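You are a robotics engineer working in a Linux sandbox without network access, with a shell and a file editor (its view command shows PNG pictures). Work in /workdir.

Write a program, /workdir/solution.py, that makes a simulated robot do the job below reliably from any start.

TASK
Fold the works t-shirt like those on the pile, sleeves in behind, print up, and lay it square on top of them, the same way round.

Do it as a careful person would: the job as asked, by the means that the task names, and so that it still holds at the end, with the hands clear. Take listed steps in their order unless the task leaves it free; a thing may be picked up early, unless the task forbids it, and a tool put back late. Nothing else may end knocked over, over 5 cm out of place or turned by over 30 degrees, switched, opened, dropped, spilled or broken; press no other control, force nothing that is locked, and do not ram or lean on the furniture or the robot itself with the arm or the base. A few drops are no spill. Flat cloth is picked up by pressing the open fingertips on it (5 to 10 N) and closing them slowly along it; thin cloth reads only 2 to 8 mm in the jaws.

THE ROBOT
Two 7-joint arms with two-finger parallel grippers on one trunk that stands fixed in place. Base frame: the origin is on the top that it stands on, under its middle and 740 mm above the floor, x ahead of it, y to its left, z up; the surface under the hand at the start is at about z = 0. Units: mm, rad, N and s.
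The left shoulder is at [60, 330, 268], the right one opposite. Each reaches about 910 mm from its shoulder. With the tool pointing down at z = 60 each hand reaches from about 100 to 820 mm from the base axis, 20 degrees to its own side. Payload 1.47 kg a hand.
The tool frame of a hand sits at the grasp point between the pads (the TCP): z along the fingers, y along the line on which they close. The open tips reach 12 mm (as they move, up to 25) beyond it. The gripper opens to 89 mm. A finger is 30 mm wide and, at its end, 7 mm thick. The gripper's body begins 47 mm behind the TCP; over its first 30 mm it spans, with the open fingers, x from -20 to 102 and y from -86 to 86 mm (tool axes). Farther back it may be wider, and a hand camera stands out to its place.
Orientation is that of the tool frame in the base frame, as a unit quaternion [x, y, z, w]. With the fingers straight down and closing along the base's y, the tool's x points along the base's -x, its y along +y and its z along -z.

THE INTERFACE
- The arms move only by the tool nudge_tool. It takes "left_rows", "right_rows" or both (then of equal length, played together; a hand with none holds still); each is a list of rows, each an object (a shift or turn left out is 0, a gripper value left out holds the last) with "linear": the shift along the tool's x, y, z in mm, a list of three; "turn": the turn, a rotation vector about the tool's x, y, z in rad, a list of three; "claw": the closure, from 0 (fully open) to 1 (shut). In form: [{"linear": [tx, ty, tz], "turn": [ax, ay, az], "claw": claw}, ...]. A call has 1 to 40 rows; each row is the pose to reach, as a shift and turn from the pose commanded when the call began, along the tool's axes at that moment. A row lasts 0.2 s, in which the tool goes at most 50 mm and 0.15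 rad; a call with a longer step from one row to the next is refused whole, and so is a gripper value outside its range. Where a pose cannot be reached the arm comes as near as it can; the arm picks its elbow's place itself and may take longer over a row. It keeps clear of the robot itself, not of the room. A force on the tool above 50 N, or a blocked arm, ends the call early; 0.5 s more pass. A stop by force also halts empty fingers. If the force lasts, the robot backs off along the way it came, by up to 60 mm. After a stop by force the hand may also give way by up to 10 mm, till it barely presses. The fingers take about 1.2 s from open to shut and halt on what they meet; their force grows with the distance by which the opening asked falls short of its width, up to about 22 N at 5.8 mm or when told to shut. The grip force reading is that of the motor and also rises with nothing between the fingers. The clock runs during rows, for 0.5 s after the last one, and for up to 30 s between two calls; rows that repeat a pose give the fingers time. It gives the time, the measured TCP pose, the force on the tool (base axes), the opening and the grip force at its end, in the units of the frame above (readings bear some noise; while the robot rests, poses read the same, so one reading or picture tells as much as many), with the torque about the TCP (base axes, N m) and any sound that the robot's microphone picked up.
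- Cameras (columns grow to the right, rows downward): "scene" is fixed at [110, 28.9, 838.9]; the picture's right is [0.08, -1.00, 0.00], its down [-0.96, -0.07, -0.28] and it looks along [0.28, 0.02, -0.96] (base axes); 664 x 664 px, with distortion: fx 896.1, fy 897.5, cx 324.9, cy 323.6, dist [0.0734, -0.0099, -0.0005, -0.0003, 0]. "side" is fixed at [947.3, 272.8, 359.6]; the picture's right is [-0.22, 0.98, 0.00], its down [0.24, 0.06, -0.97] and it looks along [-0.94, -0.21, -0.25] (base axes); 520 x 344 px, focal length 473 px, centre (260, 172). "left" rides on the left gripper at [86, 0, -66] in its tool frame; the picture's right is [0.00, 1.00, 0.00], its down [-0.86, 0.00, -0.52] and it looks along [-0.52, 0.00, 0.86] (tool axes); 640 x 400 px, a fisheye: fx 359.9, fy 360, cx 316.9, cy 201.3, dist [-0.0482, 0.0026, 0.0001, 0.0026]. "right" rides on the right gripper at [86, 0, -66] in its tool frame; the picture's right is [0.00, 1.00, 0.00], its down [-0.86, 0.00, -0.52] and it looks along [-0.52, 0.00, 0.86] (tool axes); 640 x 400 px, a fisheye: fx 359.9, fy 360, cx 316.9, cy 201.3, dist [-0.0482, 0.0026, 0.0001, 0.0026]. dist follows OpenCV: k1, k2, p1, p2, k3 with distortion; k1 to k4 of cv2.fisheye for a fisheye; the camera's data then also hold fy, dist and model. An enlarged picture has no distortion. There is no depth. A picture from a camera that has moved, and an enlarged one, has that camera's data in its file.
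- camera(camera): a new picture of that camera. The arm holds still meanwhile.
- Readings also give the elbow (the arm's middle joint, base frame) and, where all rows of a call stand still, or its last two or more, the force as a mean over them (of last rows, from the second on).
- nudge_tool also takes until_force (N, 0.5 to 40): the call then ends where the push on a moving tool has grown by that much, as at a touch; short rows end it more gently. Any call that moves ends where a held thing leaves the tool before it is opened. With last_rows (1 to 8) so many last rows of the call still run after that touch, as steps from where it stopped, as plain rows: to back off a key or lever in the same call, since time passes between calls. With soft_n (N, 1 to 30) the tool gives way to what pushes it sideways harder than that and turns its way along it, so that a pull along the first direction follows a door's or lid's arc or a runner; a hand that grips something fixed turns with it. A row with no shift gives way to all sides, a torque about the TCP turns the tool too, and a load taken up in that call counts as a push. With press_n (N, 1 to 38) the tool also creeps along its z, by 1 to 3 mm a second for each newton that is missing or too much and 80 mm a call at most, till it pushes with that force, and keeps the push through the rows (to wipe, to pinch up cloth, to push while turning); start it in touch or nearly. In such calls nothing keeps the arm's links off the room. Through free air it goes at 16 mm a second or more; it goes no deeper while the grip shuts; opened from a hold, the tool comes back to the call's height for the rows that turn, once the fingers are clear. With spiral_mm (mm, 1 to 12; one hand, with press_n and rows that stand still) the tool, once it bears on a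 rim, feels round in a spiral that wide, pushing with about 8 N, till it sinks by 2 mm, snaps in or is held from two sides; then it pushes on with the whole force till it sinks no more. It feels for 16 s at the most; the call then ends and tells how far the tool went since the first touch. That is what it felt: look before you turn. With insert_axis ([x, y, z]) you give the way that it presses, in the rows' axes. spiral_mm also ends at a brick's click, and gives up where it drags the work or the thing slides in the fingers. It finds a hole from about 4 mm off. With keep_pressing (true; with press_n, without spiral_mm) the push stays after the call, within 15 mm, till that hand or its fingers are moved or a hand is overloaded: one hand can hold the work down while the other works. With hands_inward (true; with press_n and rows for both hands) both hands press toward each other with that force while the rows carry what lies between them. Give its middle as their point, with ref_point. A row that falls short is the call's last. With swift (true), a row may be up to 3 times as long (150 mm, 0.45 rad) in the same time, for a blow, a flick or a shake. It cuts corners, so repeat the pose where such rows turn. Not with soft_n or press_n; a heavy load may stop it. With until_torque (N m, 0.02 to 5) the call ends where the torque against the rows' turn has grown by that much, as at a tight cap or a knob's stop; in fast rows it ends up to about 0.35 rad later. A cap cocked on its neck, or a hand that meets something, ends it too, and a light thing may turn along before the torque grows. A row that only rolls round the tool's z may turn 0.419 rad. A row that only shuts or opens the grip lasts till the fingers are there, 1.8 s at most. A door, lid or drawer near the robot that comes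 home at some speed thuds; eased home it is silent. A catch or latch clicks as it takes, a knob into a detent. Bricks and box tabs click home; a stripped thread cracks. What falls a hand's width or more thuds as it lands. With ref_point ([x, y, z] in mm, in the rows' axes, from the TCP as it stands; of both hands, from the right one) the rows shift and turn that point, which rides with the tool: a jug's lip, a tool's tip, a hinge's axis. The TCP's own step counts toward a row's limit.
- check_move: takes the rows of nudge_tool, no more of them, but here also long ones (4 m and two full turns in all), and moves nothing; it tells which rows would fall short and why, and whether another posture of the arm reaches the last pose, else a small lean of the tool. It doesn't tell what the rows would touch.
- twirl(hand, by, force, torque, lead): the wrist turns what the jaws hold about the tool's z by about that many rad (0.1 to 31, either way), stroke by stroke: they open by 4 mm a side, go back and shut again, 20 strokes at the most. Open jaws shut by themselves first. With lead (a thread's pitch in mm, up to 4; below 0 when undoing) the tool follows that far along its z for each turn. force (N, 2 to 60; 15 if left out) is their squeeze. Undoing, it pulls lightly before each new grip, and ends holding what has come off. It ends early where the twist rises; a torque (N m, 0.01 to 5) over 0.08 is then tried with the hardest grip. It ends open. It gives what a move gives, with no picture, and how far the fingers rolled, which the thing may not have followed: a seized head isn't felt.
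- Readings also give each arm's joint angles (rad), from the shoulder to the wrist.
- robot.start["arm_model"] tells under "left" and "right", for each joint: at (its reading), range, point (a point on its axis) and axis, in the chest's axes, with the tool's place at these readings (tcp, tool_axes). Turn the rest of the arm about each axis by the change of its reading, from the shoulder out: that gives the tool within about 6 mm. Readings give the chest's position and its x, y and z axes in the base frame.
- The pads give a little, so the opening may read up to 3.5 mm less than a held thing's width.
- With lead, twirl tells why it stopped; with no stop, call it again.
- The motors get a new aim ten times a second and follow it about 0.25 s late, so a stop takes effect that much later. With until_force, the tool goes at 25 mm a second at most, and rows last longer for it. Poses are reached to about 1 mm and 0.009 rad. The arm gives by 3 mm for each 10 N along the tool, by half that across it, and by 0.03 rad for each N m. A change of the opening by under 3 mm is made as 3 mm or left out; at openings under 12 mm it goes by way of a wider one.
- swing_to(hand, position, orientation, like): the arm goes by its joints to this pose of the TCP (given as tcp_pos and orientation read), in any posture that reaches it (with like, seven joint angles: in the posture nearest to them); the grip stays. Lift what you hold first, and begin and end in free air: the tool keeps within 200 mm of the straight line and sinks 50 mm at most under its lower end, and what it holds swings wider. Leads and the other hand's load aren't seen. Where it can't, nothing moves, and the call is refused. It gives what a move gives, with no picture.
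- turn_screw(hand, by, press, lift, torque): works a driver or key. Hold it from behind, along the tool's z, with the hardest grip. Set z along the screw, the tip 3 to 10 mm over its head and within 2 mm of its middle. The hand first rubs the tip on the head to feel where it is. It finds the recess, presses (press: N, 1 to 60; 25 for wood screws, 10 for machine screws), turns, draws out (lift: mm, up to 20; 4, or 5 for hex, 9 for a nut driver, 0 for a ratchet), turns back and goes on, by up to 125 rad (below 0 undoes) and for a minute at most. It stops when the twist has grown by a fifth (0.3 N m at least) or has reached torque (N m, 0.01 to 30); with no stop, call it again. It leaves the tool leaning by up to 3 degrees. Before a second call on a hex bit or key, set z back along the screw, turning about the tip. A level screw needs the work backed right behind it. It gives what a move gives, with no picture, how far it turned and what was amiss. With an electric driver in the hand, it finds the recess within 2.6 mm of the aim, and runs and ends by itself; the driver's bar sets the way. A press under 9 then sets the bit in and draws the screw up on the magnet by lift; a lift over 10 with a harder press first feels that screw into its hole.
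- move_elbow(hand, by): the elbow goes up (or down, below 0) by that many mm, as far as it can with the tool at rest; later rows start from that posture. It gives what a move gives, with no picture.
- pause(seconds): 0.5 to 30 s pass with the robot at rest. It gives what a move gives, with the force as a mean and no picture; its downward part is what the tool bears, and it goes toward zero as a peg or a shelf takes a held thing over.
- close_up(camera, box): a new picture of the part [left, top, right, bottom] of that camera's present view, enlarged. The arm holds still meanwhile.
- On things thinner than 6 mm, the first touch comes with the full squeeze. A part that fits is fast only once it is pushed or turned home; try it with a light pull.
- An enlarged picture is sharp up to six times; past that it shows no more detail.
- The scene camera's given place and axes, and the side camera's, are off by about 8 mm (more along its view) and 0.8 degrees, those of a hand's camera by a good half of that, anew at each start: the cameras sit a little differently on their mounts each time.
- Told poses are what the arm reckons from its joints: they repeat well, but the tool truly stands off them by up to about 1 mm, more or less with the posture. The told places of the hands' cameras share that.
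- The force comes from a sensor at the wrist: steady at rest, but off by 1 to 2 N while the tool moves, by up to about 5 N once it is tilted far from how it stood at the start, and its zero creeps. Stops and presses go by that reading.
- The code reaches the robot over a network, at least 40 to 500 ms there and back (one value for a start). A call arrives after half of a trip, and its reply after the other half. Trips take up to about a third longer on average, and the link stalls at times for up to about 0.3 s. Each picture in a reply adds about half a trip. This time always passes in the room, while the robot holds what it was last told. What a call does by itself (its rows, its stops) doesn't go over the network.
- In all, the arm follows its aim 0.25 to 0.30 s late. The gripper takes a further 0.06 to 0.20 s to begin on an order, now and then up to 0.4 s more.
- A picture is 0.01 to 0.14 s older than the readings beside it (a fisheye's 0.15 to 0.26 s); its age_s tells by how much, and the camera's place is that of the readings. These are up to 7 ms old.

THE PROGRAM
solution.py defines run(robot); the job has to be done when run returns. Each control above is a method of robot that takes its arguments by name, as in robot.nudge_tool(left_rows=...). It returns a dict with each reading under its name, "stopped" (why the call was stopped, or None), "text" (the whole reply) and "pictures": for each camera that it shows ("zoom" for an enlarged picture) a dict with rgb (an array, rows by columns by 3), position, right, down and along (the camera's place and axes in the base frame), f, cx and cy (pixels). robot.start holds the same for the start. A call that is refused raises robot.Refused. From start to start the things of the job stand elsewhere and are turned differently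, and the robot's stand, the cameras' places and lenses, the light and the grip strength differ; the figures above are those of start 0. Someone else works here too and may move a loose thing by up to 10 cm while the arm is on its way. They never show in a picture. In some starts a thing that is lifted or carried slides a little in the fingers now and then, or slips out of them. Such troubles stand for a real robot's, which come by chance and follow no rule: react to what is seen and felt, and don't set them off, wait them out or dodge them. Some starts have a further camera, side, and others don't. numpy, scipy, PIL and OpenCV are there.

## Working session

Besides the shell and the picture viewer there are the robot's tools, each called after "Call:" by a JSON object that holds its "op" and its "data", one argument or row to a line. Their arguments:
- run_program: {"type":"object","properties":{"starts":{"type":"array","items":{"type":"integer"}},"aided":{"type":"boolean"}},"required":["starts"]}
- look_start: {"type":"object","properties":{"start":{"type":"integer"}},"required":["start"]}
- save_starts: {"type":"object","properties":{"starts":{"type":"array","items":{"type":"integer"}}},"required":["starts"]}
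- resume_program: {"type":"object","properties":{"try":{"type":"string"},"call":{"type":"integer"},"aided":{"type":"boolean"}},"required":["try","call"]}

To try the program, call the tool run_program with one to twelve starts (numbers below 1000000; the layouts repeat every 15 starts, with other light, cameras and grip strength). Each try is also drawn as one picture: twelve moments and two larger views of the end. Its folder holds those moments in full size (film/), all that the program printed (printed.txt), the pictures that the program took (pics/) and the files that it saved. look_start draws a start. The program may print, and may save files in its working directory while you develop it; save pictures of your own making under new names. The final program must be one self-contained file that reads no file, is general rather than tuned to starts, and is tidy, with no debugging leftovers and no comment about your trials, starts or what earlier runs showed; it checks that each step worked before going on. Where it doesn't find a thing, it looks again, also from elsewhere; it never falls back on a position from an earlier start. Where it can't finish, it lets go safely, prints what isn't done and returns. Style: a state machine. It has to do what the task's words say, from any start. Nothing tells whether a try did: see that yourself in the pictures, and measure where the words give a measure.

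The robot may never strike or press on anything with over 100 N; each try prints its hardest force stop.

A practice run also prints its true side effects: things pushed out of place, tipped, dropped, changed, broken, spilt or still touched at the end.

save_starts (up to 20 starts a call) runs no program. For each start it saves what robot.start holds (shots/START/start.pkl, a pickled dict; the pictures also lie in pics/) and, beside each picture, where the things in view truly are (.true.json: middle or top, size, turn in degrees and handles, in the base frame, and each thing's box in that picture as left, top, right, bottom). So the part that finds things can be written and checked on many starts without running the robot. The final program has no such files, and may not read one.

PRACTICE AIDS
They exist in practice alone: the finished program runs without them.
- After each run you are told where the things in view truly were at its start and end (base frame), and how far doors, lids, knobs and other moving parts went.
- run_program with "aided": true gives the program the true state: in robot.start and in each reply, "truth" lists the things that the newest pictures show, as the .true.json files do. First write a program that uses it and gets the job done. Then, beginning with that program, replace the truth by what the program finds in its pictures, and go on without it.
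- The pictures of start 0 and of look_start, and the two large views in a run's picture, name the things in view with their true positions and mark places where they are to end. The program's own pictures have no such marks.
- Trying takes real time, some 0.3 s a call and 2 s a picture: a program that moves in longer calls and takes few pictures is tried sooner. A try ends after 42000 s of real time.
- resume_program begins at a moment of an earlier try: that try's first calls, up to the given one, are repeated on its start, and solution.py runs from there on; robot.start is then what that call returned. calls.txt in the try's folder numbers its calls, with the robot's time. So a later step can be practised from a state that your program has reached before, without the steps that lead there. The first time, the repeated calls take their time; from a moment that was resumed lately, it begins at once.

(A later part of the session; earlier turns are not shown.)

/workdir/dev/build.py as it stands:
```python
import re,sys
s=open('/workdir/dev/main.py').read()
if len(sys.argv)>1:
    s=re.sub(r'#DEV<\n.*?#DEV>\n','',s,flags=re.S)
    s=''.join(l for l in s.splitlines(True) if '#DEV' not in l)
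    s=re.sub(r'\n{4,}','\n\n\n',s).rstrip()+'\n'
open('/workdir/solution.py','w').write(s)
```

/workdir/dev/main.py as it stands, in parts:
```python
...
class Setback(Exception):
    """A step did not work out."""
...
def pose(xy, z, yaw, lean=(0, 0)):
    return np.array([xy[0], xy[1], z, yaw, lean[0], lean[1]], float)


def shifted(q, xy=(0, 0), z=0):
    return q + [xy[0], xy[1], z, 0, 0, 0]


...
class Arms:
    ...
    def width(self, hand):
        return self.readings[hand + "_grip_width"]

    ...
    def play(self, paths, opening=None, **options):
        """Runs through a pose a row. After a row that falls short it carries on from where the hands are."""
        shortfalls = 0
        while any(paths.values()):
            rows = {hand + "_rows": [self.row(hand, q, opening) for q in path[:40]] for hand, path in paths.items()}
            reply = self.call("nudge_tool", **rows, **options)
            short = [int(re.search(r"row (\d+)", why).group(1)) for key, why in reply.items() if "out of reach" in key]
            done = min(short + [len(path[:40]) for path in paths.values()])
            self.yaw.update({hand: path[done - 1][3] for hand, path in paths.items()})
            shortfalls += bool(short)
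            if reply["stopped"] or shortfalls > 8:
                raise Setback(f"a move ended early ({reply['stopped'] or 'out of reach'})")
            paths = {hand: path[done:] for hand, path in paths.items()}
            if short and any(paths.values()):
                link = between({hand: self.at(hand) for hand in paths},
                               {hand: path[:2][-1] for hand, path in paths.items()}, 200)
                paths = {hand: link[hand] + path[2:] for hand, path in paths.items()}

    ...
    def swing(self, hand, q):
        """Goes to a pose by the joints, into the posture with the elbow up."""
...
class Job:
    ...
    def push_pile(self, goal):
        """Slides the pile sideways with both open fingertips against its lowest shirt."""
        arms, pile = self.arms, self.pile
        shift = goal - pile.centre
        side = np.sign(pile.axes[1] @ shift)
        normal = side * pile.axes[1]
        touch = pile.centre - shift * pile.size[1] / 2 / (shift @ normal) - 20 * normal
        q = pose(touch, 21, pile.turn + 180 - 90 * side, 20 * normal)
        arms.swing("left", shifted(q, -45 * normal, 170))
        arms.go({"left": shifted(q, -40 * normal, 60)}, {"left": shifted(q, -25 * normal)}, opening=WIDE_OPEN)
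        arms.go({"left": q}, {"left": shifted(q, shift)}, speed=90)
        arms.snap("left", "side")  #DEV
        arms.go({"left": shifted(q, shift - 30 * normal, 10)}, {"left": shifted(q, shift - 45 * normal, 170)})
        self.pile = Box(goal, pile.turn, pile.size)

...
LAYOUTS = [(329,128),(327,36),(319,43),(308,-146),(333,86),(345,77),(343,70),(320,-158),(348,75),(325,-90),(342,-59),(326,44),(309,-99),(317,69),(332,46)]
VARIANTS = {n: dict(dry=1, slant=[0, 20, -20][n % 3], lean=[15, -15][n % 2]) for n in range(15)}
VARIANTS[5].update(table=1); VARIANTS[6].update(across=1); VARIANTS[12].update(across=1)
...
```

Call:
{"op": "run_program", "data": {
  "starts": [0,1,2,3,5,6,7,8,10,12,13,14],
  "aided": true
}}

```text
start 0: the program ran to its end; ended at 73 s after 49 calls; force stops 0; side effects: wt pile was pushed out of place; picture: runs/013_start0/film.png
truly, at the start (base frame, mm): blue works t-shirt middle [329.0, 128.0, 12.0], its own corners (two of the hem, then the upper outer ends) [[611.0, -99.0, 10.0], [572.0, 330.0, 2.0], [193.0, 444.0, 7.0], [191.0, -84.0, 40.0]], the middle of its top edge [181.0, 147.0, 2.0], 56% lying open
truly, at the end (base frame, mm): blue works t-shirt middle [329.0, 128.0, 12.0], its own corners (two of the hem, then the upper outer ends) [[611.0, -99.0, 10.0], [572.0, 330.0, 2.0], [193.0, 444.0, 7.0], [191.0, -84.0, 40.0]], the middle of its top edge [181.0, 147.0, 2.0], 56% lying open; folded works t-shirt middle [409.0, 768.0, 29.0], turned 82.0 degrees; folded works t-shirt middle [391.0, 773.0, 9.0], turned 80.0 degrees
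Not done: a move ended early (out of reach)

start 1: the program ran to its end; ended at 75 s after 46 calls; force stops 0; side effects: none; picture: runs/013_start1/film.png
truly, at the start (base frame, mm): blue works t-shirt middle [327.0, 36.0, 12.0], its own corners (two of the hem, then the upper outer ends) [[621.0, -176.0, 10.0], [561.0, 250.0, 2.0], [176.0, 345.0, 7.0], [201.0, -183.0, 40.0]], the middle of its top edge [179.0, 47.0, 2.0], 56% lying open; folded works t-shirt middle [350.0, 607.0, 29.0], turned 75.0 degrees; folded works t-shirt middle [338.0, 612.0, 9.0], turned 72.0 degrees
truly, at the end (base frame, mm): blue works t-shirt middle [327.0, 36.0, 12.0], its own corners (two of the hem, then the upper outer ends) [[621.0, -176.0, 10.0], [561.0, 250.0, 2.0], [176.0, 345.0, 7.0], [201.0, -183.0, 40.0]], the middle of its top edge [179.0, 47.0, 2.0], 56% lying open; folded works t-shirt middle [351.0, 613.0, 29.0], turned 77.0 degrees; folded works t-shirt middle [337.0, 616.0, 9.0], turned 75.0 degrees

start 2: the program ran to its end; ended at 74 s after 45 calls; force stops 0; side effects: none; picture: runs/013_start2/film.png
truly, at the start (base frame, mm): blue works t-shirt middle [319.0, 43.0, 12.0], its own corners (two of the hem, then the upper outer ends) [[592.0, -194.0, 10.0], [570.0, 236.0, 2.0], [196.0, 365.0, 7.0], [173.0, -164.0, 40.0]], the middle of its top edge [172.0, 68.0, 2.0], 56% lying open; folded works t-shirt middle [311.0, 610.0, 29.0], turned 99.0 degrees; folded works t-shirt middle [295.0, 606.0, 9.0], turned 96.0 degrees
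truly, at the end (base frame, mm): blue works t-shirt middle [319.0, 43.0, 12.0], its own corners (two of the hem, then the upper outer ends) [[592.0, -194.0, 10.0], [570.0, 236.0, 2.0], [196.0, 365.0, 7.0], [173.0, -164.0, 40.0]], the middle of its top edge [172.0, 68.0, 2.0], 56% lying open; folded works t-shirt middle [317.0, 623.0, 29.0], turned 99.0 degrees; folded works t-shirt middle [300.0, 618.0, 9.0], turned 97.0 degrees

start 3: the program ran to its end; ended at 75 s after 45 calls; force stops 0; side effects: none; picture: runs/013_start3/film.png
truly, at the start (base frame, mm): blue works t-shirt middle [308.0, -146.0, 12.0], its own corners (two of the hem, then the upper outer ends) [[613.0, -341.0, 10.0], [528.0, 81.0, 2.0], [139.0, 154.0, 7.0], [194.0, -372.0, 40.0]], the middle of its top edge [159.0, -143.0, 2.0], 56% lying open; folded works t-shirt middle [366.0, 401.0, 29.0], turned 98.0 degrees
truly, at the end (base frame, mm): blue works t-shirt middle [308.0, -146.0, 12.0], its own corners (two of the hem, then the upper outer ends) [[613.0, -341.0, 10.0], [528.0, 81.0, 2.0], [139.0, 154.0, 7.0], [194.0, -372.0, 40.0]], the middle of its top edge [159.0, -143.0, 2.0], 56% lying open; folded works t-shirt middle [368.0, 406.0, 29.0], turned 98.0 degrees; folded works t-shirt middle [351.0, 403.0, 9.0], turned 96.0 degrees
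Not done: a move ended early (stopped in row 3 (left hand): the held thing left the tool; the commanded pose is now the measured one)

start 5: the program ran to its end; ended at 77 s after 49 calls; force stops 0; side effects: wt pile was pushed out of place; picture: runs/013_start5/film.png
truly, at the start (base frame, mm): blue works t-shirt middle [345.0, 77.0, 12.0], its own corners (two of the hem, then the upper outer ends) [[637.0, -137.0, 10.0], [580.0, 289.0, 2.0], [197.0, 388.0, 7.0], [216.0, -137.0, 40.0]], the middle of its top edge [197.0, 90.0, 2.0], 57% lying open; folded works t-shirt middle [360.0, 627.0, 29.0], turned 88.0 degrees; folded works t-shirt middle [343.0, 638.0, 9.0], turned 85.0 degrees
truly, at the end (base frame, mm): blue works t-shirt middle [344.0, 77.0, 12.0], its own corners (two of the hem, then the upper outer ends) [[638.0, -137.0, 10.0], [580.0, 289.0, 2.0], [197.0, 389.0, 7.0], [216.0, -137.0, 39.0]], the middle of its top edge [197.0, 90.0, 2.0], 57% lying open; folded works t-shirt middle [392.0, 717.0, 29.0], turned 87.0 degrees; folded works t-shirt middle [371.0, 720.0, 9.0], turned 85.0 degrees
Not done: a move ended early (out of reach)

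start 6: the program ran to its end; ended at 74 s after 37 calls; force stops 0; side effects: wt pile was pushed out of place; picture: runs/013_start6/film.png
truly, at the start (base frame, mm): blue works t-shirt middle [343.0, 70.0, 12.0], its own corners (two of the hem, then the upper outer ends) [[642.0, -133.0, 10.0], [570.0, 291.0, 2.0], [183.0, 375.0, 7.0], [222.0, -152.0, 41.0]], the middle of its top edge [194.0, 78.0, 2.0], 57% lying open
truly, at the end (base frame, mm): blue works t-shirt middle [343.0, 70.0, 12.0], its own corners (two of the hem, then the upper outer ends) [[642.0, -133.0, 10.0], [570.0, 291.0, 2.0], [183.0, 375.0, 7.0], [222.0, -152.0, 41.0]], the middle of its top edge [194.0, 78.0, 2.0], 57% lying open; folded works t-shirt middle [400.0, 724.0, 29.0], turned 84.0 degrees; folded works t-shirt middle [381.0, 730.0, 9.0], turned 82.0 degrees
Not done: a move ended early (stopped in row 3 (left hand): the held thing left the tool; the commanded pose is now the measured one)

start 7: the program ran to its end; ended at 76 s after 45 calls; force stops 0; side effects: none; picture: runs/013_start7/film.png
truly, at the start (base frame, mm): blue works t-shirt middle [320.0, -158.0, 12.0], its own corners (two of the hem, then the upper outer ends) [[641.0, -325.0, 10.0], [519.0, 88.0, 2.0], [125.0, 126.0, 7.0], [226.0, -393.0, 41.0]], the middle of its top edge [171.0, -168.0, 2.0], 56% lying open
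truly, at the end (base frame, mm): blue works t-shirt middle [320.0, -158.0, 12.0], its own corners (two of the hem, then the upper outer ends) [[641.0, -325.0, 10.0], [519.0, 88.0, 2.0], [125.0, 126.0, 7.0], [226.0, -393.0, 41.0]], the middle of its top edge [171.0, -168.0, 2.0], 56% lying open; folded works t-shirt middle [403.0, 434.0, 29.0], turned 108.0 degrees; folded works t-shirt middle [392.0, 433.0, 9.0], turned 107.0 degrees

start 8: the program ran to its end; ended at 86 s after 49 calls; force stops 0; side effects: wt pile was pushed out of place; picture: runs/013_start8/film.png
truly, at the start (base frame, mm): blue works t-shirt middle [348.0, 75.0, 12.0], its own corners (two of the hem, then the upper outer ends) [[635.0, -146.0, 10.0], [588.0, 281.0, 2.0], [207.0, 389.0, 7.0], [215.0, -140.0, 40.0]], the middle of its top edge [200.0, 91.0, 2.0], 57% lying open; folded works t-shirt middle [361.0, 620.0, 29.0], turned 73.0 degrees; folded works t-shirt middle [350.0, 623.0, 9.0], turned 71.0 degrees
truly, at the end (base frame, mm): blue works t-shirt middle [348.0, 75.0, 12.0], its own corners (two of the hem, then the upper outer ends) [[635.0, -146.0, 10.0], [588.0, 281.0, 2.0], [207.0, 389.0, 7.0], [215.0, -140.0, 40.0]], the middle of its top edge [200.0, 91.0, 2.0], 57% lying open; folded works t-shirt middle [415.0, 702.0, 29.0], turned 73.0 degrees; folded works t-shirt middle [398.0, 699.0, 9.0], turned 71.0 degrees
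Not done: a move ended early (out of reach)

start 10: the program ran to its end; ended at 77 s after 45 calls; force stops 0; side effects: none; picture: runs/013_start10/film.png
truly, at the start (base frame, mm): blue works t-shirt middle [342.0, -59.0, 12.0], its own corners (two of the hem, then the upper outer ends) [[631.0, -277.0, 10.0], [581.0, 150.0, 2.0], [199.0, 254.0, 8.0], [211.0, -277.0, 41.0]], the middle of its top edge [196.0, -43.0, 2.0], 57% lying open
truly, at the end (base frame, mm): blue works t-shirt middle [342.0, -59.0, 12.0], its own corners (two of the hem, then the upper outer ends) [[631.0, -277.0, 10.0], [581.0, 150.0, 2.0], [199.0, 254.0, 8.0], [211.0, -277.0, 41.0]], the middle of its top edge [196.0, -43.0, 2.0], 57% lying open; folded works t-shirt middle [356.0, 489.0, 29.0], turned 81.0 degrees; folded works t-shirt middle [342.0, 494.0, 9.0], turned 80.0 degrees

start 12: the program ran to its end; ended at 87 s after 45 calls; force stops 0; side effects: none; picture: runs/013_start12/film.png
truly, at the start (base frame, mm): blue works t-shirt middle [309.0, -99.0, 12.0], its own corners (two of the hem, then the upper outer ends) [[618.0, -289.0, 10.0], [526.0, 132.0, 2.0], [136.0, 198.0, 7.0], [199.0, -327.0, 40.0]], the middle of its top edge [161.0, -99.0, 2.0], 57% lying open
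truly, at the end (base frame, mm): blue works t-shirt middle [309.0, -99.0, 12.0], its own corners (two of the hem, then the upper outer ends) [[618.0, -289.0, 10.0], [526.0, 132.0, 2.0], [136.0, 198.0, 7.0], [199.0, -327.0, 40.0]], the middle of its top edge [161.0, -99.0, 2.0], 57% lying open; folded works t-shirt middle [360.0, 451.0, 29.0], turned 90.0 degrees; folded works t-shirt middle [341.0, 455.0, 9.0], turned 88.0 degrees

start 13: the program ran to its end; ended at 87 s after 45 calls; force stops 0; side effects: none; picture: runs/013_start13/film.png
truly, at the start (base frame, mm): blue works t-shirt middle [317.0, 69.0, 12.0], its own corners (two of the hem, then the upper outer ends) [[583.0, -177.0, 10.0], [574.0, 253.0, 2.0], [204.0, 394.0, 7.0], [165.0, -133.0, 40.0]], the middle of its top edge [171.0, 98.0, 2.0], 57% lying open; folded works t-shirt middle [328.0, 576.0, 29.0], turned 85.0 degrees; folded works t-shirt middle [312.0, 591.0, 9.0], turned 82.0 degrees
truly, at the end (base frame, mm): blue works t-shirt middle [317.0, 69.0, 12.0], its own corners (two of the hem, then the upper outer ends) [[583.0, -177.0, 10.0], [574.0, 253.0, 2.0], [204.0, 394.0, 7.0], [165.0, -133.0, 40.0]], the middle of its top edge [171.0, 98.0, 2.0], 57% lying open; folded works t-shirt middle [330.0, 584.0, 29.0], turned 86.0 degrees; folded works t-shirt middle [314.0, 590.0, 9.0], turned 85.0 degrees

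start 14: the program ran to its end; ended at 91 s after 46 calls; force stops 0; side effects: none; picture: runs/013_start14/film.png
truly, at the start (base frame, mm): blue works t-shirt middle [332.0, 46.0, 12.0], its own corners (two of the hem, then the upper outer ends) [[632.0, -156.0, 10.0], [558.0, 267.0, 2.0], [171.0, 351.0, 7.0], [212.0, -177.0, 40.0]], the middle of its top edge [183.0, 53.0, 2.0], 56% lying open
truly, at the end (base frame, mm): blue works t-shirt middle [332.0, 46.0, 12.0], its own corners (two of the hem, then the upper outer ends) [[632.0, -156.0, 10.0], [558.0, 267.0, 2.0], [171.0, 351.0, 7.0], [212.0, -177.0, 40.0]], the middle of its top edge [183.0, 53.0, 2.0], 56% lying open; folded works t-shirt middle [380.0, 649.0, 29.0], turned 110.0 degrees; folded works t-shirt middle [363.0, 656.0, 9.0], turned 107.0 degrees
```

```bash
cd /workdir; for s in 0 3 8; do echo "=== $s"; sed -n '/== fetch/,$p' runs/013_start$s/log.txt | grep -v "  truth" | cut -c1-300; done
```

```text
=== 0
== fetch_pile
place Box([382, 496] -6.8 [351, 283])
== take_shoulders
#13 swing 22/107 |[546,166,231,180,0,0] F[-0.2,-0.1,0.1] w88.9 |[380,-220,430,-180,14,0] F[0.2,-0.2,0.1] w88.9   
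#14 swing 24/114 |[546,167,230,180,0,0] F[-0.5,0.0,-0.1] w88.9 |[340,-150,230,-180,0,0] F[0.0,0.2,0.1] w88.9   
#15 nudge 27/127 |[546,165,142,180,0,0] F[-0.5,0.0,0.2] w55.0 |[304,166,142,-180,0,0] F[-0.4,0.0,-0.1] w55.0   
== lay_on_pile
#18 nudge 34/163 |[236,629,701,263,15,27] F[-1.6,-1.0,-0.1] w55.0 |[206,367,687,-96,12,76] F[-2.5,0.2,-1.0] w55.0   
#21 nudge 39/184 |[606,592,371,263,1,0] F[-0.2,0.2,-0.8] w55.0 |[567,330,361,-97,26,48] F[-1.0,-0.8,-0.2] w55.0   
   tpile [397, 670, 29] 82.0
   tpile [382, 682, 9] 80.0
#24 nudge 43/204 |[259,636,77,263,15,-2] F[0.4,-0.5,0.1] w55.0 |[237,383,77,-97,0,15] F[-0.3,0.4,0.3] w55.0   
   tpile [397, 670, 29] 82.0
   tpile [382, 682, 9] 80.0
#27 nudge 46/219 |[246,638,146,263,15,-1] F[0.5,-0.2,0.1] w44.1 |[237,368,146,-97,0,15] F[-0.4,0.5,0.4] w44.1   
#28 nudge 48/226 |[286,639,216,263,15,-2] F[0.3,-0.4,0.4] w88.9 |[297,309,215,-97,0,15] F[-0.3,0.2,0.0] w88.9   
#29 swing 50/236 |[286,638,215,263,15,-2] F[0.3,-0.2,0.5] w88.9 |[430,-200,300,-90,0,0] F[-0.2,0.3,-0.2] w88.9   
== return_pile
#30 swing 53/248 |[379,469,191,83,2,20] F[-1.7,-0.5,-0.1] w88.9 |[430,-200,300,-90,0,0] F[-0.2,0.1,-0.3] w88.9   
#31 nudge 55/254 |[382,489,22,83,2,20] F[-1.4,-0.1,0.1] w88.9 |[430,-200,300,-90,0,0] F[-0.1,0.2,-0.2] w88.9   
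#32 nudge 57/267 |[396,613,24,83,3,20] F[-1.9,-4.6,7.5] w90.5 |[430,-200,300,-90,0,0] F[-0.2,0.2,-0.3] w88.9   
   tpile [391, 773, 9] 80.0
   tpile [409, 768, 29] 82.0
#35 nudge 59/278 |[389,569,188,83,3,20] F[-1.7,-0.5,0.0] w88.9 |[430,-200,300,-90,0,0] F[-0.2,0.3,-0.3] w88.9   
#36 swing 62/287 |[415,774,430,173,22,-2] F[0.5,0.2,0.1] w88.9 |[430,-200,300,-90,0,0] F[-0.2,0.3,-0.4] w88.9   
   tpile [409, 768, 29] 82.0
   tpile [391, 773, 9] 80.0
pile Box([414, 769] -7.1 [353, 279])
#38 swing 64/296 |[438,973,192,263,13,8] F[-0.4,-0.5,0.1] w88.9 |[430,-200,300,-90,0,0] F[-0.3,0.3,-0.3] w88.9   
#39 nudge 66/302 |[437,970,172,263,11,3] F[-0.2,0.1,0.2] w88.9 |[430,-200,300,-90,0,0] F[-0.2,0.3,-0.2] w88.9 ['left  row 1 (row 1: the arm is stretched; short by 8.0 mm and 0.035 rad)']  
#40 nudge 66/306 |[437,969,169,263,11,2] F[-0.2,0.1,-0.2] w88.9 |[430,-200,300,-90,0,0] F[-0.3,0.4,-0.3] w88.9 ['left  row 1 (row 1: the arm is stretched; short by 20.0 mm and 0.105 rad)']  
#41 nudge 67/309 |[436,968,168,263,10,2] F[0.0,-0.4,0.4] w88.9 |[430,-200,300,-90,0,0] F[-0.4,0.3,-0.3] w88.9 ['left  row 1 (row 1: the arm is stretched; short by 19.0 mm and 0.105 rad)']  
#42 nudge 68/311 |[435,967,168,263,11,2] F[-0.1,-0.1,0.5] w88.9 |[430,-200,300,-90,0,0] F[-0.3,0.2,-0.2] w88.9 ['left  row 1 (row 1: the arm is stretched; short by 18.0 mm and 0.105 rad)']  
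#43 nudge 69/315 |[436,966,165,263,10,2] F[-0.1,0.0,0.1] w88.9 |[430,-200,300,-90,0,0] F[-0.3,0.3,-0.2] w88.9 ['left  row 1 (row 1: the arm is stretched; short by 18.0 mm and 0.105 rad)']  
#44 nudge 70/317 |[435,965,165,263,10,2] F[-0.3,-0.4,0.1] w88.9 |[430,-200,300,-90,0,0] F[-0.3,0.4,-0.2] w88.9 ['left  row 1 (row 1: the arm is stretched; short by 18.0 mm and 0.087 rad)']  
#45 nudge 71/321 |[434,964,162,263,10,1] F[0.2,0.0,0.2] w88.9 |[430,-200,300,-90,0,0] F[-0.2,0.4,-0.2] w88.9 ['left  row 1 (row 1: the arm is stretched; short by 17.0 mm and 0.087 rad)']  
#46 nudge 72/323 |[435,962,161,263,10,1] F[0.2,0.0,0.0] w88.9 |[430,-200,300,-90,0,0] F[-0.3,0.3,-0.3] w88.9 ['left  row 1 (row 1: the arm is stretched; short by 17.0 mm and 0.087 rad)']  
#47 nudge 73/327 |[434,963,160,263,10,1] F[-0.2,0.0,0.2] w88.9 |[430,-200,300,-90,0,0] F[-0.4,0.4,-0.2] w88.9 ['left  row 1 (row 1: the arm is stretched; short by 25.0 mm and 0.14 rad)']  
SETBACK a move ended early (out of reach)
   tpile [409, 768, 29] 82.0
   tpile [391, 773, 9] 80.0
=== 3
== fetch_pile
place Box([367, 403] 6.5 [346, 282])
== take_shoulders
#13 swing 24/112 |[546,167,230,180,0,0] F[0.0,0.0,-0.5] w88.8 |[380,-220,430,-180,14,0] F[0.4,0.0,-0.3] w88.8   
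#14 swing 25/119 |[546,167,230,180,0,0] F[0.0,-0.3,-0.4] w88.8 |[340,-150,230,-180,0,0] F[0.8,-0.3,-0.4] w88.8   
#15 nudge 29/131 |[546,164,142,180,0,0] F[0.0,-0.1,-0.2] w54.8 |[305,166,142,-180,0,0] F[0.1,-0.2,0.0] w54.8   
   tpile [366, 401, 29] 98.0
   tpile [349, 399, 9] 95.0
== lay_on_pile
#18 nudge 36/163 |[190,499,705,277,15,20] F[0.2,-0.1,-0.3] w54.8 |[220,242,694,-84,11,54] F[0.0,-0.2,0.4] w54.8   
#21 nudge 41/182 |[563,550,372,277,0,0] F[0.5,-0.2,-0.4] w54.8 |[583,290,365,-84,22,42] F[0.2,-0.1,0.2] w54.8   
   tpile [366, 401, 29] 98.0
   tpile [349, 399, 9] 95.0
#24 nudge 46/201 |[223,511,77,276,0,0] F[0.1,0.1,-0.3] w54.8 |[257,259,75,-84,-15,13] F[0.0,-0.3,0.2] w54.8   
   tpile [349, 399, 9] 95.0
   tpile [366, 401, 29] 98.0
#27 nudge 49/212 |[223,512,147,276,0,0] F[0.5,-0.1,-0.5] w43.9 |[270,246,143,-84,-15,13] F[0.1,-0.5,-0.1] w43.9   
#28 nudge 51/218 |[262,512,217,276,0,0] F[0.1,-0.1,-0.7] w88.8 |[331,187,212,-84,-15,13] F[0.1,-0.3,0.2] w88.8   
#29 swing 54/225 |[262,511,217,276,0,0] F[0.0,-0.3,-0.8] w88.8 |[430,-200,300,-90,0,0] F[0.2,-0.1,-0.3] w88.8   
== return_pile
#30 swing 56/236 |[390,198,191,96,-2,20] F[0.0,0.1,-0.6] w88.8 |[430,-200,300,-90,0,0] F[0.1,-0.2,-0.3] w88.8   
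#31 nudge 59/244 |[387,218,21,96,-2,20] F[0.3,-0.1,0.1] w88.8 |[430,-200,300,-90,0,0] F[0.2,-0.3,-0.2] w88.8   
#32 nudge 61/253 |[375,340,25,96,-2,20] F[0.3,-4.8,8.7] w89.1 |[430,-200,300,-90,0,0] F[0.2,-0.1,-0.2] w88.8   
   tpile [342, 485, 9] 95.0
   tpile [358, 497, 29] 97.0
#35 nudge 64/264 |[378,299,186,97,-3,20] F[0.4,0.0,-0.1] w88.8 |[430,-200,300,-90,0,0] F[0.1,-0.2,-0.1] w88.8   
#36 swing 66/270 |[356,502,430,187,22,3] F[0.2,-0.2,-0.1] w88.8 |[430,-200,300,-90,0,0] F[0.3,-0.1,-0.2] w88.8   
   tpile [358, 497, 29] 97.0
   tpile [342, 485, 9] 95.0
pile Box([363, 498] 7.1 [351, 278])
#38 swing 69/279 |[348,701,191,277,3,-20] F[-0.1,-0.3,0.2] w88.8 |[430,-200,300,-90,0,0] F[0.2,-0.1,-0.1] w88.8   
#39 nudge 71/284 |[351,682,20,277,2,-20] F[-0.1,0.2,-0.2] w88.8 |[430,-200,300,-90,0,0] F[0.1,-0.2,-0.2] w88.8   
#40 nudge 73/293 |[359,565,25,277,3,-20] F[0.0,4.0,5.5] w90.1 |[430,-200,300,-90,0,0] F[0.1,-0.2,-0.1] w88.8   
   tpile [351, 403, 9] 96.0
   tpile [368, 406, 29] 98.0
#43 nudge 75/305 |[353,593,79,277,2,-20] F[0.2,-0.2,-0.5] w88.8 |[430,-200,300,-90,0,0] F[0.2,-0.2,-0.1] w88.8  stopped in row 3 (left hand): the held thing left the tool; the commanded pose is now the measured one 
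SETBACK a move ended early (stopped in row 3 (left hand): the held thing left the tool; the commanded pose is now the measured one)
   tpile [368, 406, 29] 98.0
   tpile [351, 403, 9] 96.0
=== 8
== fetch_pile
place Box([364, 463] -15.9 [351, 282])
== take_shoulders
#13 swing 24/112 |[546,165,230,180,0,0] F[0.0,-0.4,0.3] w88.8 |[380,-220,430,-180,14,0] F[-0.1,0.0,0.0] w88.8   
#14 swing 26/120 |[546,166,230,180,0,0] F[0.1,-0.4,0.5] w88.8 |[340,-150,230,-180,0,0] F[0.0,0.1,0.1] w88.8   
#15 nudge 28/132 |[546,166,142,180,0,0] F[0.1,-0.1,0.6] w54.7 |[304,167,143,-180,0,0] F[0.1,-0.3,0.3] w54.7   
== lay_on_pile
#18 nudge 36/171 |[244,615,704,254,16,26] F[-0.7,-0.3,1.1] w54.7 |[177,363,689,-106,10,74] F[-0.7,-0.4,-0.5] w54.7   
#21 nudge 42/195 |[601,525,373,254,0,0] F[0.1,-0.2,0.6] w54.7 |[528,273,367,-106,14,32] F[-0.2,-0.3,-0.2] w54.7   
   tpile [361, 620, 29] 73.0
   tpile [350, 623, 9] 71.0
#24 nudge 48/221 |[266,619,75,254,14,-4] F[-0.3,0.0,0.5] w54.7 |[204,373,77,-106,0,15] F[-0.1,0.0,0.0] w54.7   
   tpile [361, 620, 29] 73.0
   tpile [350, 623, 9] 71.0
#27 nudge 51/237 |[253,623,144,254,14,-4] F[-0.8,0.2,0.1] w43.9 |[204,360,145,-106,0,15] F[-0.3,-0.1,-0.2] w43.9   
#28 nudge 53/245 |[293,623,213,254,14,-4] F[-0.9,0.4,0.0] w88.8 |[264,300,215,-106,0,15] F[0.0,0.0,0.0] w88.8   
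#29 swing 56/256 |[294,622,213,254,14,-4] F[-0.9,0.3,0.0] w88.8 |[430,-201,300,-90,0,0] F[-0.1,0.1,0.0] w88.8   
== return_pile
#30 swing 59/267 |[261,439,191,434,-18,6] F[1.0,-0.4,1.3] w88.8 |[430,-200,300,-90,0,0] F[0.0,0.1,0.0] w88.8   
#31 nudge 61/276 |[267,458,21,74,5,19] F[0.0,-0.2,1.1] w88.8 |[430,-200,300,-90,0,0] F[-0.1,0.2,-0.1] w88.8   
#32 nudge 64/290 |[331,563,22,74,6,19] F[-1.8,-3.3,4.8] w89.9 |[430,-200,300,-90,0,0] F[0.0,0.0,0.2] w88.8   
   tpile [398, 699, 9] 71.0
   tpile [415, 702, 29] 73.0
#35 nudge 66/307 |[320,520,190,74,3,17] F[-0.5,-0.1,0.8] w88.8 |[430,-200,300,-90,0,0] F[-0.1,0.2,-0.1] w88.8   
#36 swing 70/319 |[425,704,429,164,21,-6] F[-0.6,0.1,0.2] w88.8 |[430,-200,300,-90,0,0] F[0.0,0.1,0.0] w88.8   
   tpile [415, 702, 29] 73.0
   tpile [398, 699, 9] 71.0
pile Box([419, 702] -16.8 [352, 278])
#38 swing 73/333 |[517,884,191,253,11,1] F[-0.4,0.0,0.9] w88.8 |[430,-200,300,-90,0,0] F[0.0,0.1,0.1] w88.8   
#39 nudge 75/338 |[516,883,167,253,7,-3] F[-0.2,-0.2,0.3] w88.8 |[430,-200,300,-90,0,0] F[-0.1,0.1,0.0] w88.8 ['left  row 1 (row 1: the arm is stretched; short by 3.0 mm and 0.017 rad)']  
#40 nudge 77/344 |[516,883,167,253,7,-3] F[-0.4,-0.3,0.4] w88.8 |[430,-200,300,-90,0,0] F[0.1,0.1,0.0] w88.8 ['left  row 1 (row 1: the arm is stretched; short by 29.0 mm and 0.122 rad)']  
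#41 nudge 78/347 |[514,882,164,254,7,-4] F[0.0,0.0,0.3] w88.8 |[430,-200,300,-90,0,0] F[0.0,0.1,0.1] w88.8 ['left  row 1 (row 1: the arm is stretched; short by 26.0 mm and 0.105 rad)']  
#42 nudge 79/350 |[514,881,163,253,7,-4] F[-0.2,0.0,0.6] w88.8 |[430,-200,300,-90,0,0] F[-0.1,0.2,-0.1] w88.8 ['left  row 1 (row 1: the arm is stretched; short by 26.0 mm and 0.105 rad)']  
#43 nudge 80/353 |[513,880,161,253,7,-4] F[0.0,0.3,0.5] w88.8 |[430,-200,300,-90,0,0] F[0.0,0.2,0.2] w88.8 ['left  row 1 (row 1: the arm is stretched; short by 26.0 mm and 0.105 rad)']  
#44 nudge 81/357 |[513,880,161,253,6,-4] F[0.3,-0.2,0.7] w88.8 |[430,-200,300,-90,0,0] F[0.0,0.1,0.0] w88.8 ['left  row 1 (row 1: the arm is stretched; short by 25.0 mm and 0.105 rad)']  
#45 nudge 83/361 |[513,879,158,253,6,-5] F[-0.1,0.0,0.3] w88.8 |[430,-200,300,-90,0,0] F[-0.2,0.1,-0.2] w88.8 ['left  row 1 (row 1: the arm is stretched; short by 25.0 mm and 0.105 rad)']  
#46 nudge 84/364 |[512,879,157,253,6,-5] F[-0.5,0.3,0.0] w88.8 |[430,-200,300,-90,0,0] F[-0.1,0.1,-0.1] w88.8 ['left  row 1 (row 1: the arm is stretched; short by 25.0 mm and 0.105 rad)']  
#47 nudge 85/366 |[512,878,156,253,6,-5] F[0.3,0.2,0.3] w88.8 |[430,-200,300,-90,0,0] F[-0.2,0.1,-0.2] w88.8 ['left  row 1 (row 1: the arm is stretched; short by 24.0 mm and 0.105 rad)']  
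SETBACK a move ended early (out of reach)
   tpile [415, 702, 29] 73.0
   tpile [398, 699, 9] 71.0
```

```bash
cd /workdir; for s in 1 2 5 6 7 10 12 13 14; do echo "=== $s"; sed -n '/== fetch/,$p' runs/013_start$s/log.txt | grep "place\|\['\|SETB\|^pile" | sed 's/F\[[^]]*\]//g' | cut -c1-270; done
```

```text
=== 1
place Box([357, 470] -14.4 [350, 281])
pile Box([350, 706] -14.2 [350, 277])
#39 nudge 66/284 |[356,909,118,256,-3,-15]  w88.8 |[430,-200,300,-90,0,0]  w88.8 ['left  row 3 (row 3: the arm is stretched; short by 36.0 mm and 0.087 rad)']  
pile Box([357, 615] -12.9 [350, 277])
=== 2
place Box([313, 486] 10.0 [361, 290])
pile Box([325, 704] 9.3 [361, 285])
pile Box([319, 625] 9.9 [359, 287])
=== 5
place Box([362, 510] -1.8 [349, 282])
pile Box([397, 717] -2.9 [351, 277])
#39 nudge 69/403 |[449,917,163,267,8,-6]  w88.9 |[430,-200,300,-90,0,0]  w88.9 ['left  row 1 (row 1: the arm is stretched; short by 8.0 mm and 0.035 rad)']  
#40 nudge 70/406 |[448,916,162,267,8,-6]  w88.9 |[430,-200,300,-90,0,0]  w88.9 ['left  row 1 (row 1: the arm is stretched; short by 26.0 mm and 0.087 rad)']  
#41 nudge 72/413 |[448,915,158,267,8,-7]  w88.9 |[430,-200,300,-90,0,0]  w88.9 ['left  row 1 (row 1: the arm is stretched; short by 24.0 mm and 0.087 rad)']  
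#42 nudge 72/416 |[447,914,155,267,7,-7]  w88.9 |[430,-200,300,-90,0,0]  w88.9 ['left  row 1 (row 1: the arm is stretched; short by 36.0 mm and 0.122 rad)']  
#43 nudge 74/420 |[447,913,152,267,7,-8]  w88.9 |[430,-200,300,-90,0,0]  w88.9 ['left  row 1 (row 1: the arm is stretched; short by 32.0 mm and 0.087 rad)']  
#44 nudge 74/423 |[446,912,149,267,7,-8]  w88.9 |[430,-200,300,-90,0,0]  w88.9 ['left  row 1 (row 1: the arm is stretched; short by 31.0 mm and 0.07 rad)']  
#45 nudge 75/427 |[446,911,146,267,7,-8]  w88.9 |[430,-200,300,-90,0,0]  w88.9 ['left  row 1 (row 1: the arm is stretched; short by 30.0 mm and 0.07 rad)']  
#46 nudge 76/430 |[445,910,143,267,6,-9]  w88.9 |[430,-200,300,-90,0,0]  w88.9 ['left  row 1 (row 1: the arm is stretched; short by 29.0 mm and 0.07 rad)']  
#47 nudge 77/434 |[445,909,140,267,6,-9]  w88.9 |[430,-200,300,-90,0,0]  w88.9 ['left  row 1 (row 1: the arm is stretched; short by 28.0 mm and 0.07 rad)']  
SETBACK a move ended early (out of reach)
=== 6
place Box([382, 496] -4.8 [359, 289])
SETBACK a move ended early (stopped in row 3 (left hand): the held thing left the tool; the commanded pose is now the measured one)
=== 7
place Box([417, 375] 17.5 [353, 283])
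pile Box([356, 510] 17.5 [353, 280])
pile Box([408, 437] 18.4 [351, 279])
=== 10
place Box([361, 484] -9.8 [356, 287])
pile Box([345, 578] -9.1 [355, 281])
pile Box([359, 491] -8.5 [355, 282])
=== 12
place Box([358, 448] 0.0 [352, 284])
pile Box([362, 542] 0.0 [352, 278])
pile Box([364, 452] 0.0 [352, 279])
=== 13
place Box([331, 509] -4.2 [354, 285])
pile Box([307, 670] -4.2 [353, 280])
pile Box([332, 584] -3.0 [353, 280])
=== 14
place Box([384, 384] 21.1 [355, 286])
pile Box([375, 734] 19.8 [357, 281])
#39 nudge 81/349 |[346,938,119,290,9,-15]  w88.9 |[430,-200,300,-90,0,0]  w88.9 ['left  row 3 (row 3: the arm is stretched; short by 36.0 mm and 0.07 rad)']  
pile Box([381, 653] 20.3 [355, 286])
```

```bash
cd /workdir/dev; python3 - <<'E'
s=open('main.py').read()
s=s.replace('''            done = min(short + [len(path[:40]) for path in paths.values()])
            self.yaw.update({hand: path[done - 1][3] for hand, path in paths.items()})
            shortfalls += bool(short)
            if reply["stopped"] or shortfalls > 8:
                raise Setback(f"a move ended early ({reply['stopped'] or 'out of reach'})")
''','''            stop = reply["stopped"]
            if stop and "left the tool" in stop and min(self.width(hand) for hand in paths) > 20:
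                short, stop = short + [int(re.search(r"row (\\d+)", stop).group(1))], None   # open jaws came off a touch
            done = min(short + [len(path[:40]) for path in paths.values()])
            self.yaw.update({hand: path[done - 1][3] for hand, path in paths.items()})
            shortfalls += bool(short)
            if stop or shortfalls > 8:
                raise Setback(f"a move ended early ({stop or 'out of reach'})")
''')
s=s.replace('''        touch = pile.centre - shift * pile.size[1] / 2 / (shift @ normal) - 20 * normal
        q = pose(touch, 21, pile.turn + 180 - 90 * side, 20 * normal)
''','''        lean = 20 if side > 0 else 0
        touch = pile.centre - shift * pile.size[1] / 2 / (shift @ normal) - (14 + 0.2 * lean) * normal
        q = pose(touch, 21, pile.turn + 180 - 90 * side, lean * normal)
''')
s=s.replace('arms.swing("left", shifted(q, -45 * normal, 170))','arms.swing("left", shifted(q, -40 * normal, 150))')
s=s.replace('shifted(q, shift - 45 * normal, 170)})','shifted(q, shift - 40 * normal, 150)})')
a=s.index("VARIANTS = {n")
s=s[:a]+'''VARIANTS = {0: {}, 1: dict(table=1, across=1, inset=22), 2: dict(table=1, deep=14, open=40), 3: dict(low=1), 5: dict(table=1, drag=100),
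  6: dict(across=1, inset=22, low=1, drag=0), 7: dict(over=0, lean=-15), 9: dict(deep=30, open=70, drag=0), 10: dict(across=1, deep=16, speed=240, lean=0),
  12: dict(deep=14, open=40, over=0, tilt=-30), 13: dict(table=1, deep=30, open=70, wider=0, low=1, over=50), 14: dict(wider=14)}
#DEV>
'''
open('main.py','w').write(s)
E
python3 build.py; python3 fake2.py 0 1 2 3 5 6 7 12 13 14 2>&1 | tail -60
```

```text
===== 0
far right [224. 539. 672.] 723.0
far right [582. 491. 339.] 717.0
far right [249. 536.  45.] 673.0
grips [570, 314] [198, 459] [9, 10] [571, 208] [168, 249]
 place Box([376, 492] -8.0 [312, 248])
 packet Box([404, 670] -8.0 [298, 236]) print Box([
===== 1
grips [548, 238] [182, 339] [14, 13] [558, 134] [168, 127]
 place Box([321, 481] -15.0 [314, 248])
 packet Box([355, 590] -14.9 [324, 259]) print Box(
===== 2
grips [567, 242] [192, 388] [7, 6] [563, 136] [150, 181]
 place Box([314, 511] 9.0 [313, 247])
 packet Box([317, 593] 8.9 [323, 257]) print Box([3
===== 3
grips [526, 76] [147, 160] [15, 15] [539, -28] [138, -51]
 place Box([366, 402] 7.9 [300, 245])
 packet Box([373, 403] 7.9 [293, 233]) print Box([3
===== 5
grips [578, 296] [201, 406] [12, 14] [584, 190] [185, 196]
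 place Box([361, 507] -1.8 [315, 248])
 packet Box([365, 608] -2.3 [323, 257]) print None
===== 6
far right [259. 495. 673.] 690.0
far right [580. 463. 339.] 692.0
grips [567, 272] [188, 374] [12, 15] [574, 166] [180, 162]
 place Box([378, 492] -6.2 [314, 247])
 packet Box([396, 630] -6.1 [299, 235]) print Box([
===== 7
grips [519, 70] [130, 124] [21, 18] [541, -32] [136, -87]
 place Box([411, 431] 17.1 [314, 246])
 packet Box([414, 432] 17.2 [299, 234]) print Box([
===== 12
grips [520, 129] [140, 204] [18, 18] [537, 25] [138, -7]
 place Box([361, 446] 0.0 [310, 244])
 packet Box([364, 447] 0.0 [296, 234]) print Box([3
===== 13
grips [568, 254] [216, 404] [6, 5] [563, 148] [176, 196]
 place Box([326, 506] -5.2 [312, 247])
 packet Box([334, 560] -5.2 [323, 255]) print Box([
===== 14
far right [604. 558. 339.] 785.0
grips [552, 258] [178, 354] [14, 14] [562, 153] [167, 142]
 place Box([381, 410] 20.0 [313, 246])
 packet Box([384, 642] 20.0 [299, 235]) print Box([
```

Call:
{"op": "run_program", "data": {
  "starts": [0,1,2,3,5,6,7,9,10,12,13,14],
  "aided": true
}}

```text
start 0: the program ran to its end; ended at 132 s after 71 calls; force stops 0; side effects: none; picture: runs/014_start0/film.png
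truly, at the start (base frame, mm): blue works t-shirt middle [329.0, 128.0, 12.0], its own corners (two of the hem, then the upper outer ends) [[611.0, -99.0, 10.0], [572.0, 330.0, 2.0], [193.0, 444.0, 7.0], [191.0, -84.0, 40.0]], the middle of its top edge [181.0, 147.0, 2.0], 56% lying open
truly, at the end (base frame, mm): blue works t-shirt middle [393.0, 678.0, 46.0], its own corners (two of the hem, then the upper outer ends) [[289.0, 534.0, 31.0], [281.0, 838.0, 3.0], [392.0, 751.0, 45.0], [473.0, 530.0, 9.0]], the middle of its top edge [253.0, 661.0, 70.0], 32% lying open; folded works t-shirt middle [393.0, 677.0, 29.0], turned 86.0 degrees

start 1: the program ran to its end; ended at 105 s after 53 calls; force stops 0; side effects: none; picture: runs/014_start1/film.png
truly, at the start (base frame, mm): blue works t-shirt middle [327.0, 36.0, 12.0], its own corners (two of the hem, then the upper outer ends) [[621.0, -176.0, 10.0], [561.0, 250.0, 2.0], [176.0, 345.0, 7.0], [201.0, -183.0, 40.0]], the middle of its top edge [179.0, 47.0, 2.0], 56% lying open; folded works t-shirt middle [350.0, 607.0, 29.0], turned 75.0 degrees; folded works t-shirt middle [338.0, 612.0, 9.0], turned 72.0 degrees
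truly, at the end (base frame, mm): blue works t-shirt middle [427.0, 69.0, 17.0], its own corners (two of the hem, then the upper outer ends) [[293.0, -90.0, 8.0], [296.0, 180.0, 1.0], [419.0, 149.0, 15.0], [437.0, -60.0, 23.0]], the middle of its top edge [257.0, 51.0, 2.0], 33% lying open

start 2: the program ran to its end; ended at 48 s after 25 calls; force stops 0; side effects: wt shirt is still touched; picture: runs/014_start2/film.png
truly, at the start (base frame, mm): blue works t-shirt middle [319.0, 43.0, 12.0], its own corners (two of the hem, then the upper outer ends) [[592.0, -194.0, 10.0], [570.0, 236.0, 2.0], [196.0, 365.0, 7.0], [173.0, -164.0, 40.0]], the middle of its top edge [172.0, 68.0, 2.0], 56% lying open; folded works t-shirt middle [311.0, 610.0, 29.0], turned 99.0 degrees; folded works t-shirt middle [295.0, 606.0, 9.0], turned 96.0 degrees
truly, at the end (base frame, mm): blue works t-shirt middle [664.0, 194.0, -56.0], its own corners (two of the hem, then the upper outer ends) [[673.0, 147.0, -439.0], [696.0, 142.0, -316.0], [648.0, 277.0, 113.0], [649.0, 279.0, -187.0]], the middle of its top edge [626.0, 265.0, 171.0], 9% lying open
Not done: a move ended early (stopped in row 6 (right hand): the held thing left the tool; the commanded pose is now the measured one)

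start 3: the program ran to its end; ended at 107 s after 53 calls; force stops 0; side effects: none; picture: runs/014_start3/film.png
truly, at the start (base frame, mm): blue works t-shirt middle [308.0, -146.0, 12.0], its own corners (two of the hem, then the upper outer ends) [[613.0, -341.0, 10.0], [528.0, 81.0, 2.0], [139.0, 154.0, 7.0], [194.0, -372.0, 40.0]], the middle of its top edge [159.0, -143.0, 2.0], 56% lying open; folded works t-shirt middle [366.0, 401.0, 29.0], turned 98.0 degrees
truly, at the end (base frame, mm): blue works t-shirt middle [358.0, 388.0, 46.0], its own corners (two of the hem, then the upper outer ends) [[238.0, 277.0, 41.0], [203.0, 475.0, 41.0], [368.0, 511.0, 44.0], [465.0, 258.0, 16.0]], the middle of its top edge [232.0, 368.0, 59.0], 33% lying open; folded works t-shirt middle [366.0, 401.0, 29.0], turned 98.0 degrees; folded works t-shirt middle [349.0, 399.0, 9.0], turned 95.0 degrees

start 5: the program ran to its end; ended at 107 s after 53 calls; force stops 0; side effects: none; picture: runs/014_start5/film.png
truly, at the start (base frame, mm): blue works t-shirt middle [345.0, 77.0, 12.0], its own corners (two of the hem, then the upper outer ends) [[637.0, -137.0, 10.0], [580.0, 289.0, 2.0], [197.0, 388.0, 7.0], [216.0, -137.0, 40.0]], the middle of its top edge [197.0, 90.0, 2.0], 57% lying open; folded works t-shirt middle [360.0, 627.0, 29.0], turned 88.0 degrees; folded works t-shirt middle [343.0, 638.0, 9.0], turned 85.0 degrees
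truly, at the end (base frame, mm): blue works t-shirt middle [396.0, 52.0, 13.0], its own corners (two of the hem, then the upper outer ends) [[205.0, -89.0, 2.0], [254.0, 203.0, 2.0], [397.0, 85.0, 5.0], [486.0, -122.0, 1.0]], the middle of its top edge [245.0, 39.0, 12.0], 35% lying open

start 6: the program ran to its end; ended at 155 s after 71 calls; force stops 0; side effects: none; picture: runs/014_start6/film.png
truly, at the start (base frame, mm): blue works t-shirt middle [343.0, 70.0, 12.0], its own corners (two of the hem, then the upper outer ends) [[642.0, -133.0, 10.0], [570.0, 291.0, 2.0], [183.0, 375.0, 7.0], [222.0, -152.0, 41.0]], the middle of its top edge [194.0, 78.0, 2.0], 57% lying open
truly, at the end (base frame, mm): blue works t-shirt middle [440.0, 629.0, 49.0], its own corners (two of the hem, then the upper outer ends) [[352.0, 550.0, 41.0], [317.0, 789.0, 12.0], [429.0, 785.0, 16.0], [499.0, 491.0, 21.0]], the middle of its top edge [264.0, 593.0, 41.0], 31% lying open; folded works t-shirt middle [383.0, 629.0, 29.0], turned 90.0 degrees; folded works t-shirt middle [366.0, 635.0, 9.0], turned 88.0 degrees

start 7: the program ran to its end; ended at 139 s after 70 calls; force stops 0; side effects: none; picture: runs/014_start7/film.png
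truly, at the start (base frame, mm): blue works t-shirt middle [320.0, -158.0, 12.0], its own corners (two of the hem, then the upper outer ends) [[641.0, -325.0, 10.0], [519.0, 88.0, 2.0], [125.0, 126.0, 7.0], [226.0, -393.0, 41.0]], the middle of its top edge [171.0, -168.0, 2.0], 56% lying open
truly, at the end (base frame, mm): blue works t-shirt middle [403.0, 433.0, 50.0], its own corners (two of the hem, then the upper outer ends) [[332.0, 254.0, 26.0], [202.0, 518.0, 29.0], [414.0, 463.0, 49.0], [552.0, 322.0, 31.0]], the middle of its top edge [268.0, 358.0, 51.0], 30% lying open; folded works t-shirt middle [401.0, 433.0, 29.0], turned 110.0 degrees; folded works t-shirt middle [386.0, 438.0, 9.0], turned 107.0 degrees

start 9: the program ran to its end; ended at 99 s after 54 calls; force stops 0; side effects: none; picture: runs/014_start9/film.png
truly, at the start (base frame, mm): blue works t-shirt middle [325.0, -90.0, 12.0], its own corners (two of the hem, then the upper outer ends) [[606.0, -318.0, 10.0], [570.0, 110.0, 2.0], [192.0, 228.0, 7.0], [186.0, -301.0, 40.0]], the middle of its top edge [178.0, -70.0, 2.0], 56% lying open
truly, at the end (base frame, mm): blue works t-shirt middle [346.0, 468.0, 59.0], its own corners (two of the hem, then the upper outer ends) [[302.0, 342.0, 46.0], [258.0, 596.0, 41.0], [339.0, 477.0, 51.0], [416.0, 396.0, 71.0]], the middle of its top edge [219.0, 450.0, 54.0], 25% lying open; folded works t-shirt middle [342.0, 466.0, 29.0], turned 92.0 degrees

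start 10: the program ran to its end; ended at 44 s after 22 calls; force stops 0; side effects: wt shirt is still touched; picture: runs/014_start10/film.png
truly, at the start (base frame, mm): blue works t-shirt middle [342.0, -59.0, 12.0], its own corners (two of the hem, then the upper outer ends) [[631.0, -277.0, 10.0], [581.0, 150.0, 2.0], [199.0, 254.0, 8.0], [211.0, -277.0, 41.0]], the middle of its top edge [196.0, -43.0, 2.0], 57% lying open
truly, at the end (base frame, mm): blue works t-shirt middle [663.0, 172.0, 113.0], its own corners (two of the hem, then the upper outer ends) [[636.0, 178.0, -276.0], [687.0, 174.0, -156.0], [724.0, 218.0, 263.0], [537.0, 248.0, 7.0]], the middle of its top edge [677.0, 226.0, 312.0], 9% lying open
Not done: a move ended early (stopped in row 20 (right hand): the held thing left the tool; the commanded pose is now the measured one)

start 12: the program ran to its end; ended at 81 s after 41 calls; force stops 0; side effects: wt shirt is still touched; picture: runs/014_start12/film.png
truly, at the start (base frame, mm): blue works t-shirt middle [309.0, -99.0, 12.0], its own corners (two of the hem, then the upper outer ends) [[618.0, -289.0, 10.0], [526.0, 132.0, 2.0], [136.0, 198.0, 7.0], [199.0, -327.0, 40.0]], the middle of its top edge [161.0, -99.0, 2.0], 57% lying open
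truly, at the end (base frame, mm): blue works t-shirt middle [421.0, -59.0, 9.0], its own corners (two of the hem, then the upper outer ends) [[414.0, -359.0, 2.0], [417.0, -397.0, 2.0], [388.0, 135.0, 8.0], [520.0, 64.0, 1.0]], the middle of its top edge [411.0, 222.0, 8.0], 48% lying open; folded works t-shirt middle [355.0, 446.0, 29.0], turned 90.0 degrees; folded works t-shirt middle [337.0, 454.0, 9.0], turned 88.0 degrees
Not done: a pinch came up empty

start 13: the program ran to its end; ended at 118 s after 54 calls; force stops 0; side effects: none; picture: runs/014_start13/film.png
truly, at the start (base frame, mm): blue works t-shirt middle [317.0, 69.0, 12.0], its own corners (two of the hem, then the upper outer ends) [[583.0, -177.0, 10.0], [574.0, 253.0, 2.0], [204.0, 394.0, 7.0], [165.0, -133.0, 40.0]], the middle of its top edge [171.0, 98.0, 2.0], 57% lying open; folded works t-shirt middle [328.0, 576.0, 29.0], turned 85.0 degrees; folded works t-shirt middle [312.0, 591.0, 9.0], turned 82.0 degrees
truly, at the end (base frame, mm): blue works t-shirt middle [383.0, 59.0, 16.0], its own corners (two of the hem, then the upper outer ends) [[189.0, -60.0, 2.0], [236.0, 194.0, 4.0], [398.0, 90.0, 11.0], [377.0, -25.0, 14.0]], the middle of its top edge [252.0, 33.0, 29.0], 29% lying open

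start 14: the program ran to its end; ended at 142 s after 65 calls; force stops 0; side effects: wt pile was pushed out of place; picture: runs/014_start14/film.png
truly, at the start (base frame, mm): blue works t-shirt middle [332.0, 46.0, 12.0], its own corners (two of the hem, then the upper outer ends) [[632.0, -156.0, 10.0], [558.0, 267.0, 2.0], [171.0, 351.0, 7.0], [212.0, -177.0, 40.0]], the middle of its top edge [183.0, 53.0, 2.0], 56% lying open
truly, at the end (base frame, mm): blue works t-shirt middle [432.0, 185.0, 32.0], its own corners (two of the hem, then the upper outer ends) [[341.0, 178.0, 1.0], [280.0, 198.0, 9.0], [415.0, 152.0, 27.0], [421.0, 121.0, 24.0]], the middle of its top edge [380.0, 108.0, 28.0], 16% lying open
Not done: a move was refused (it found no way there; nothing moved)
```

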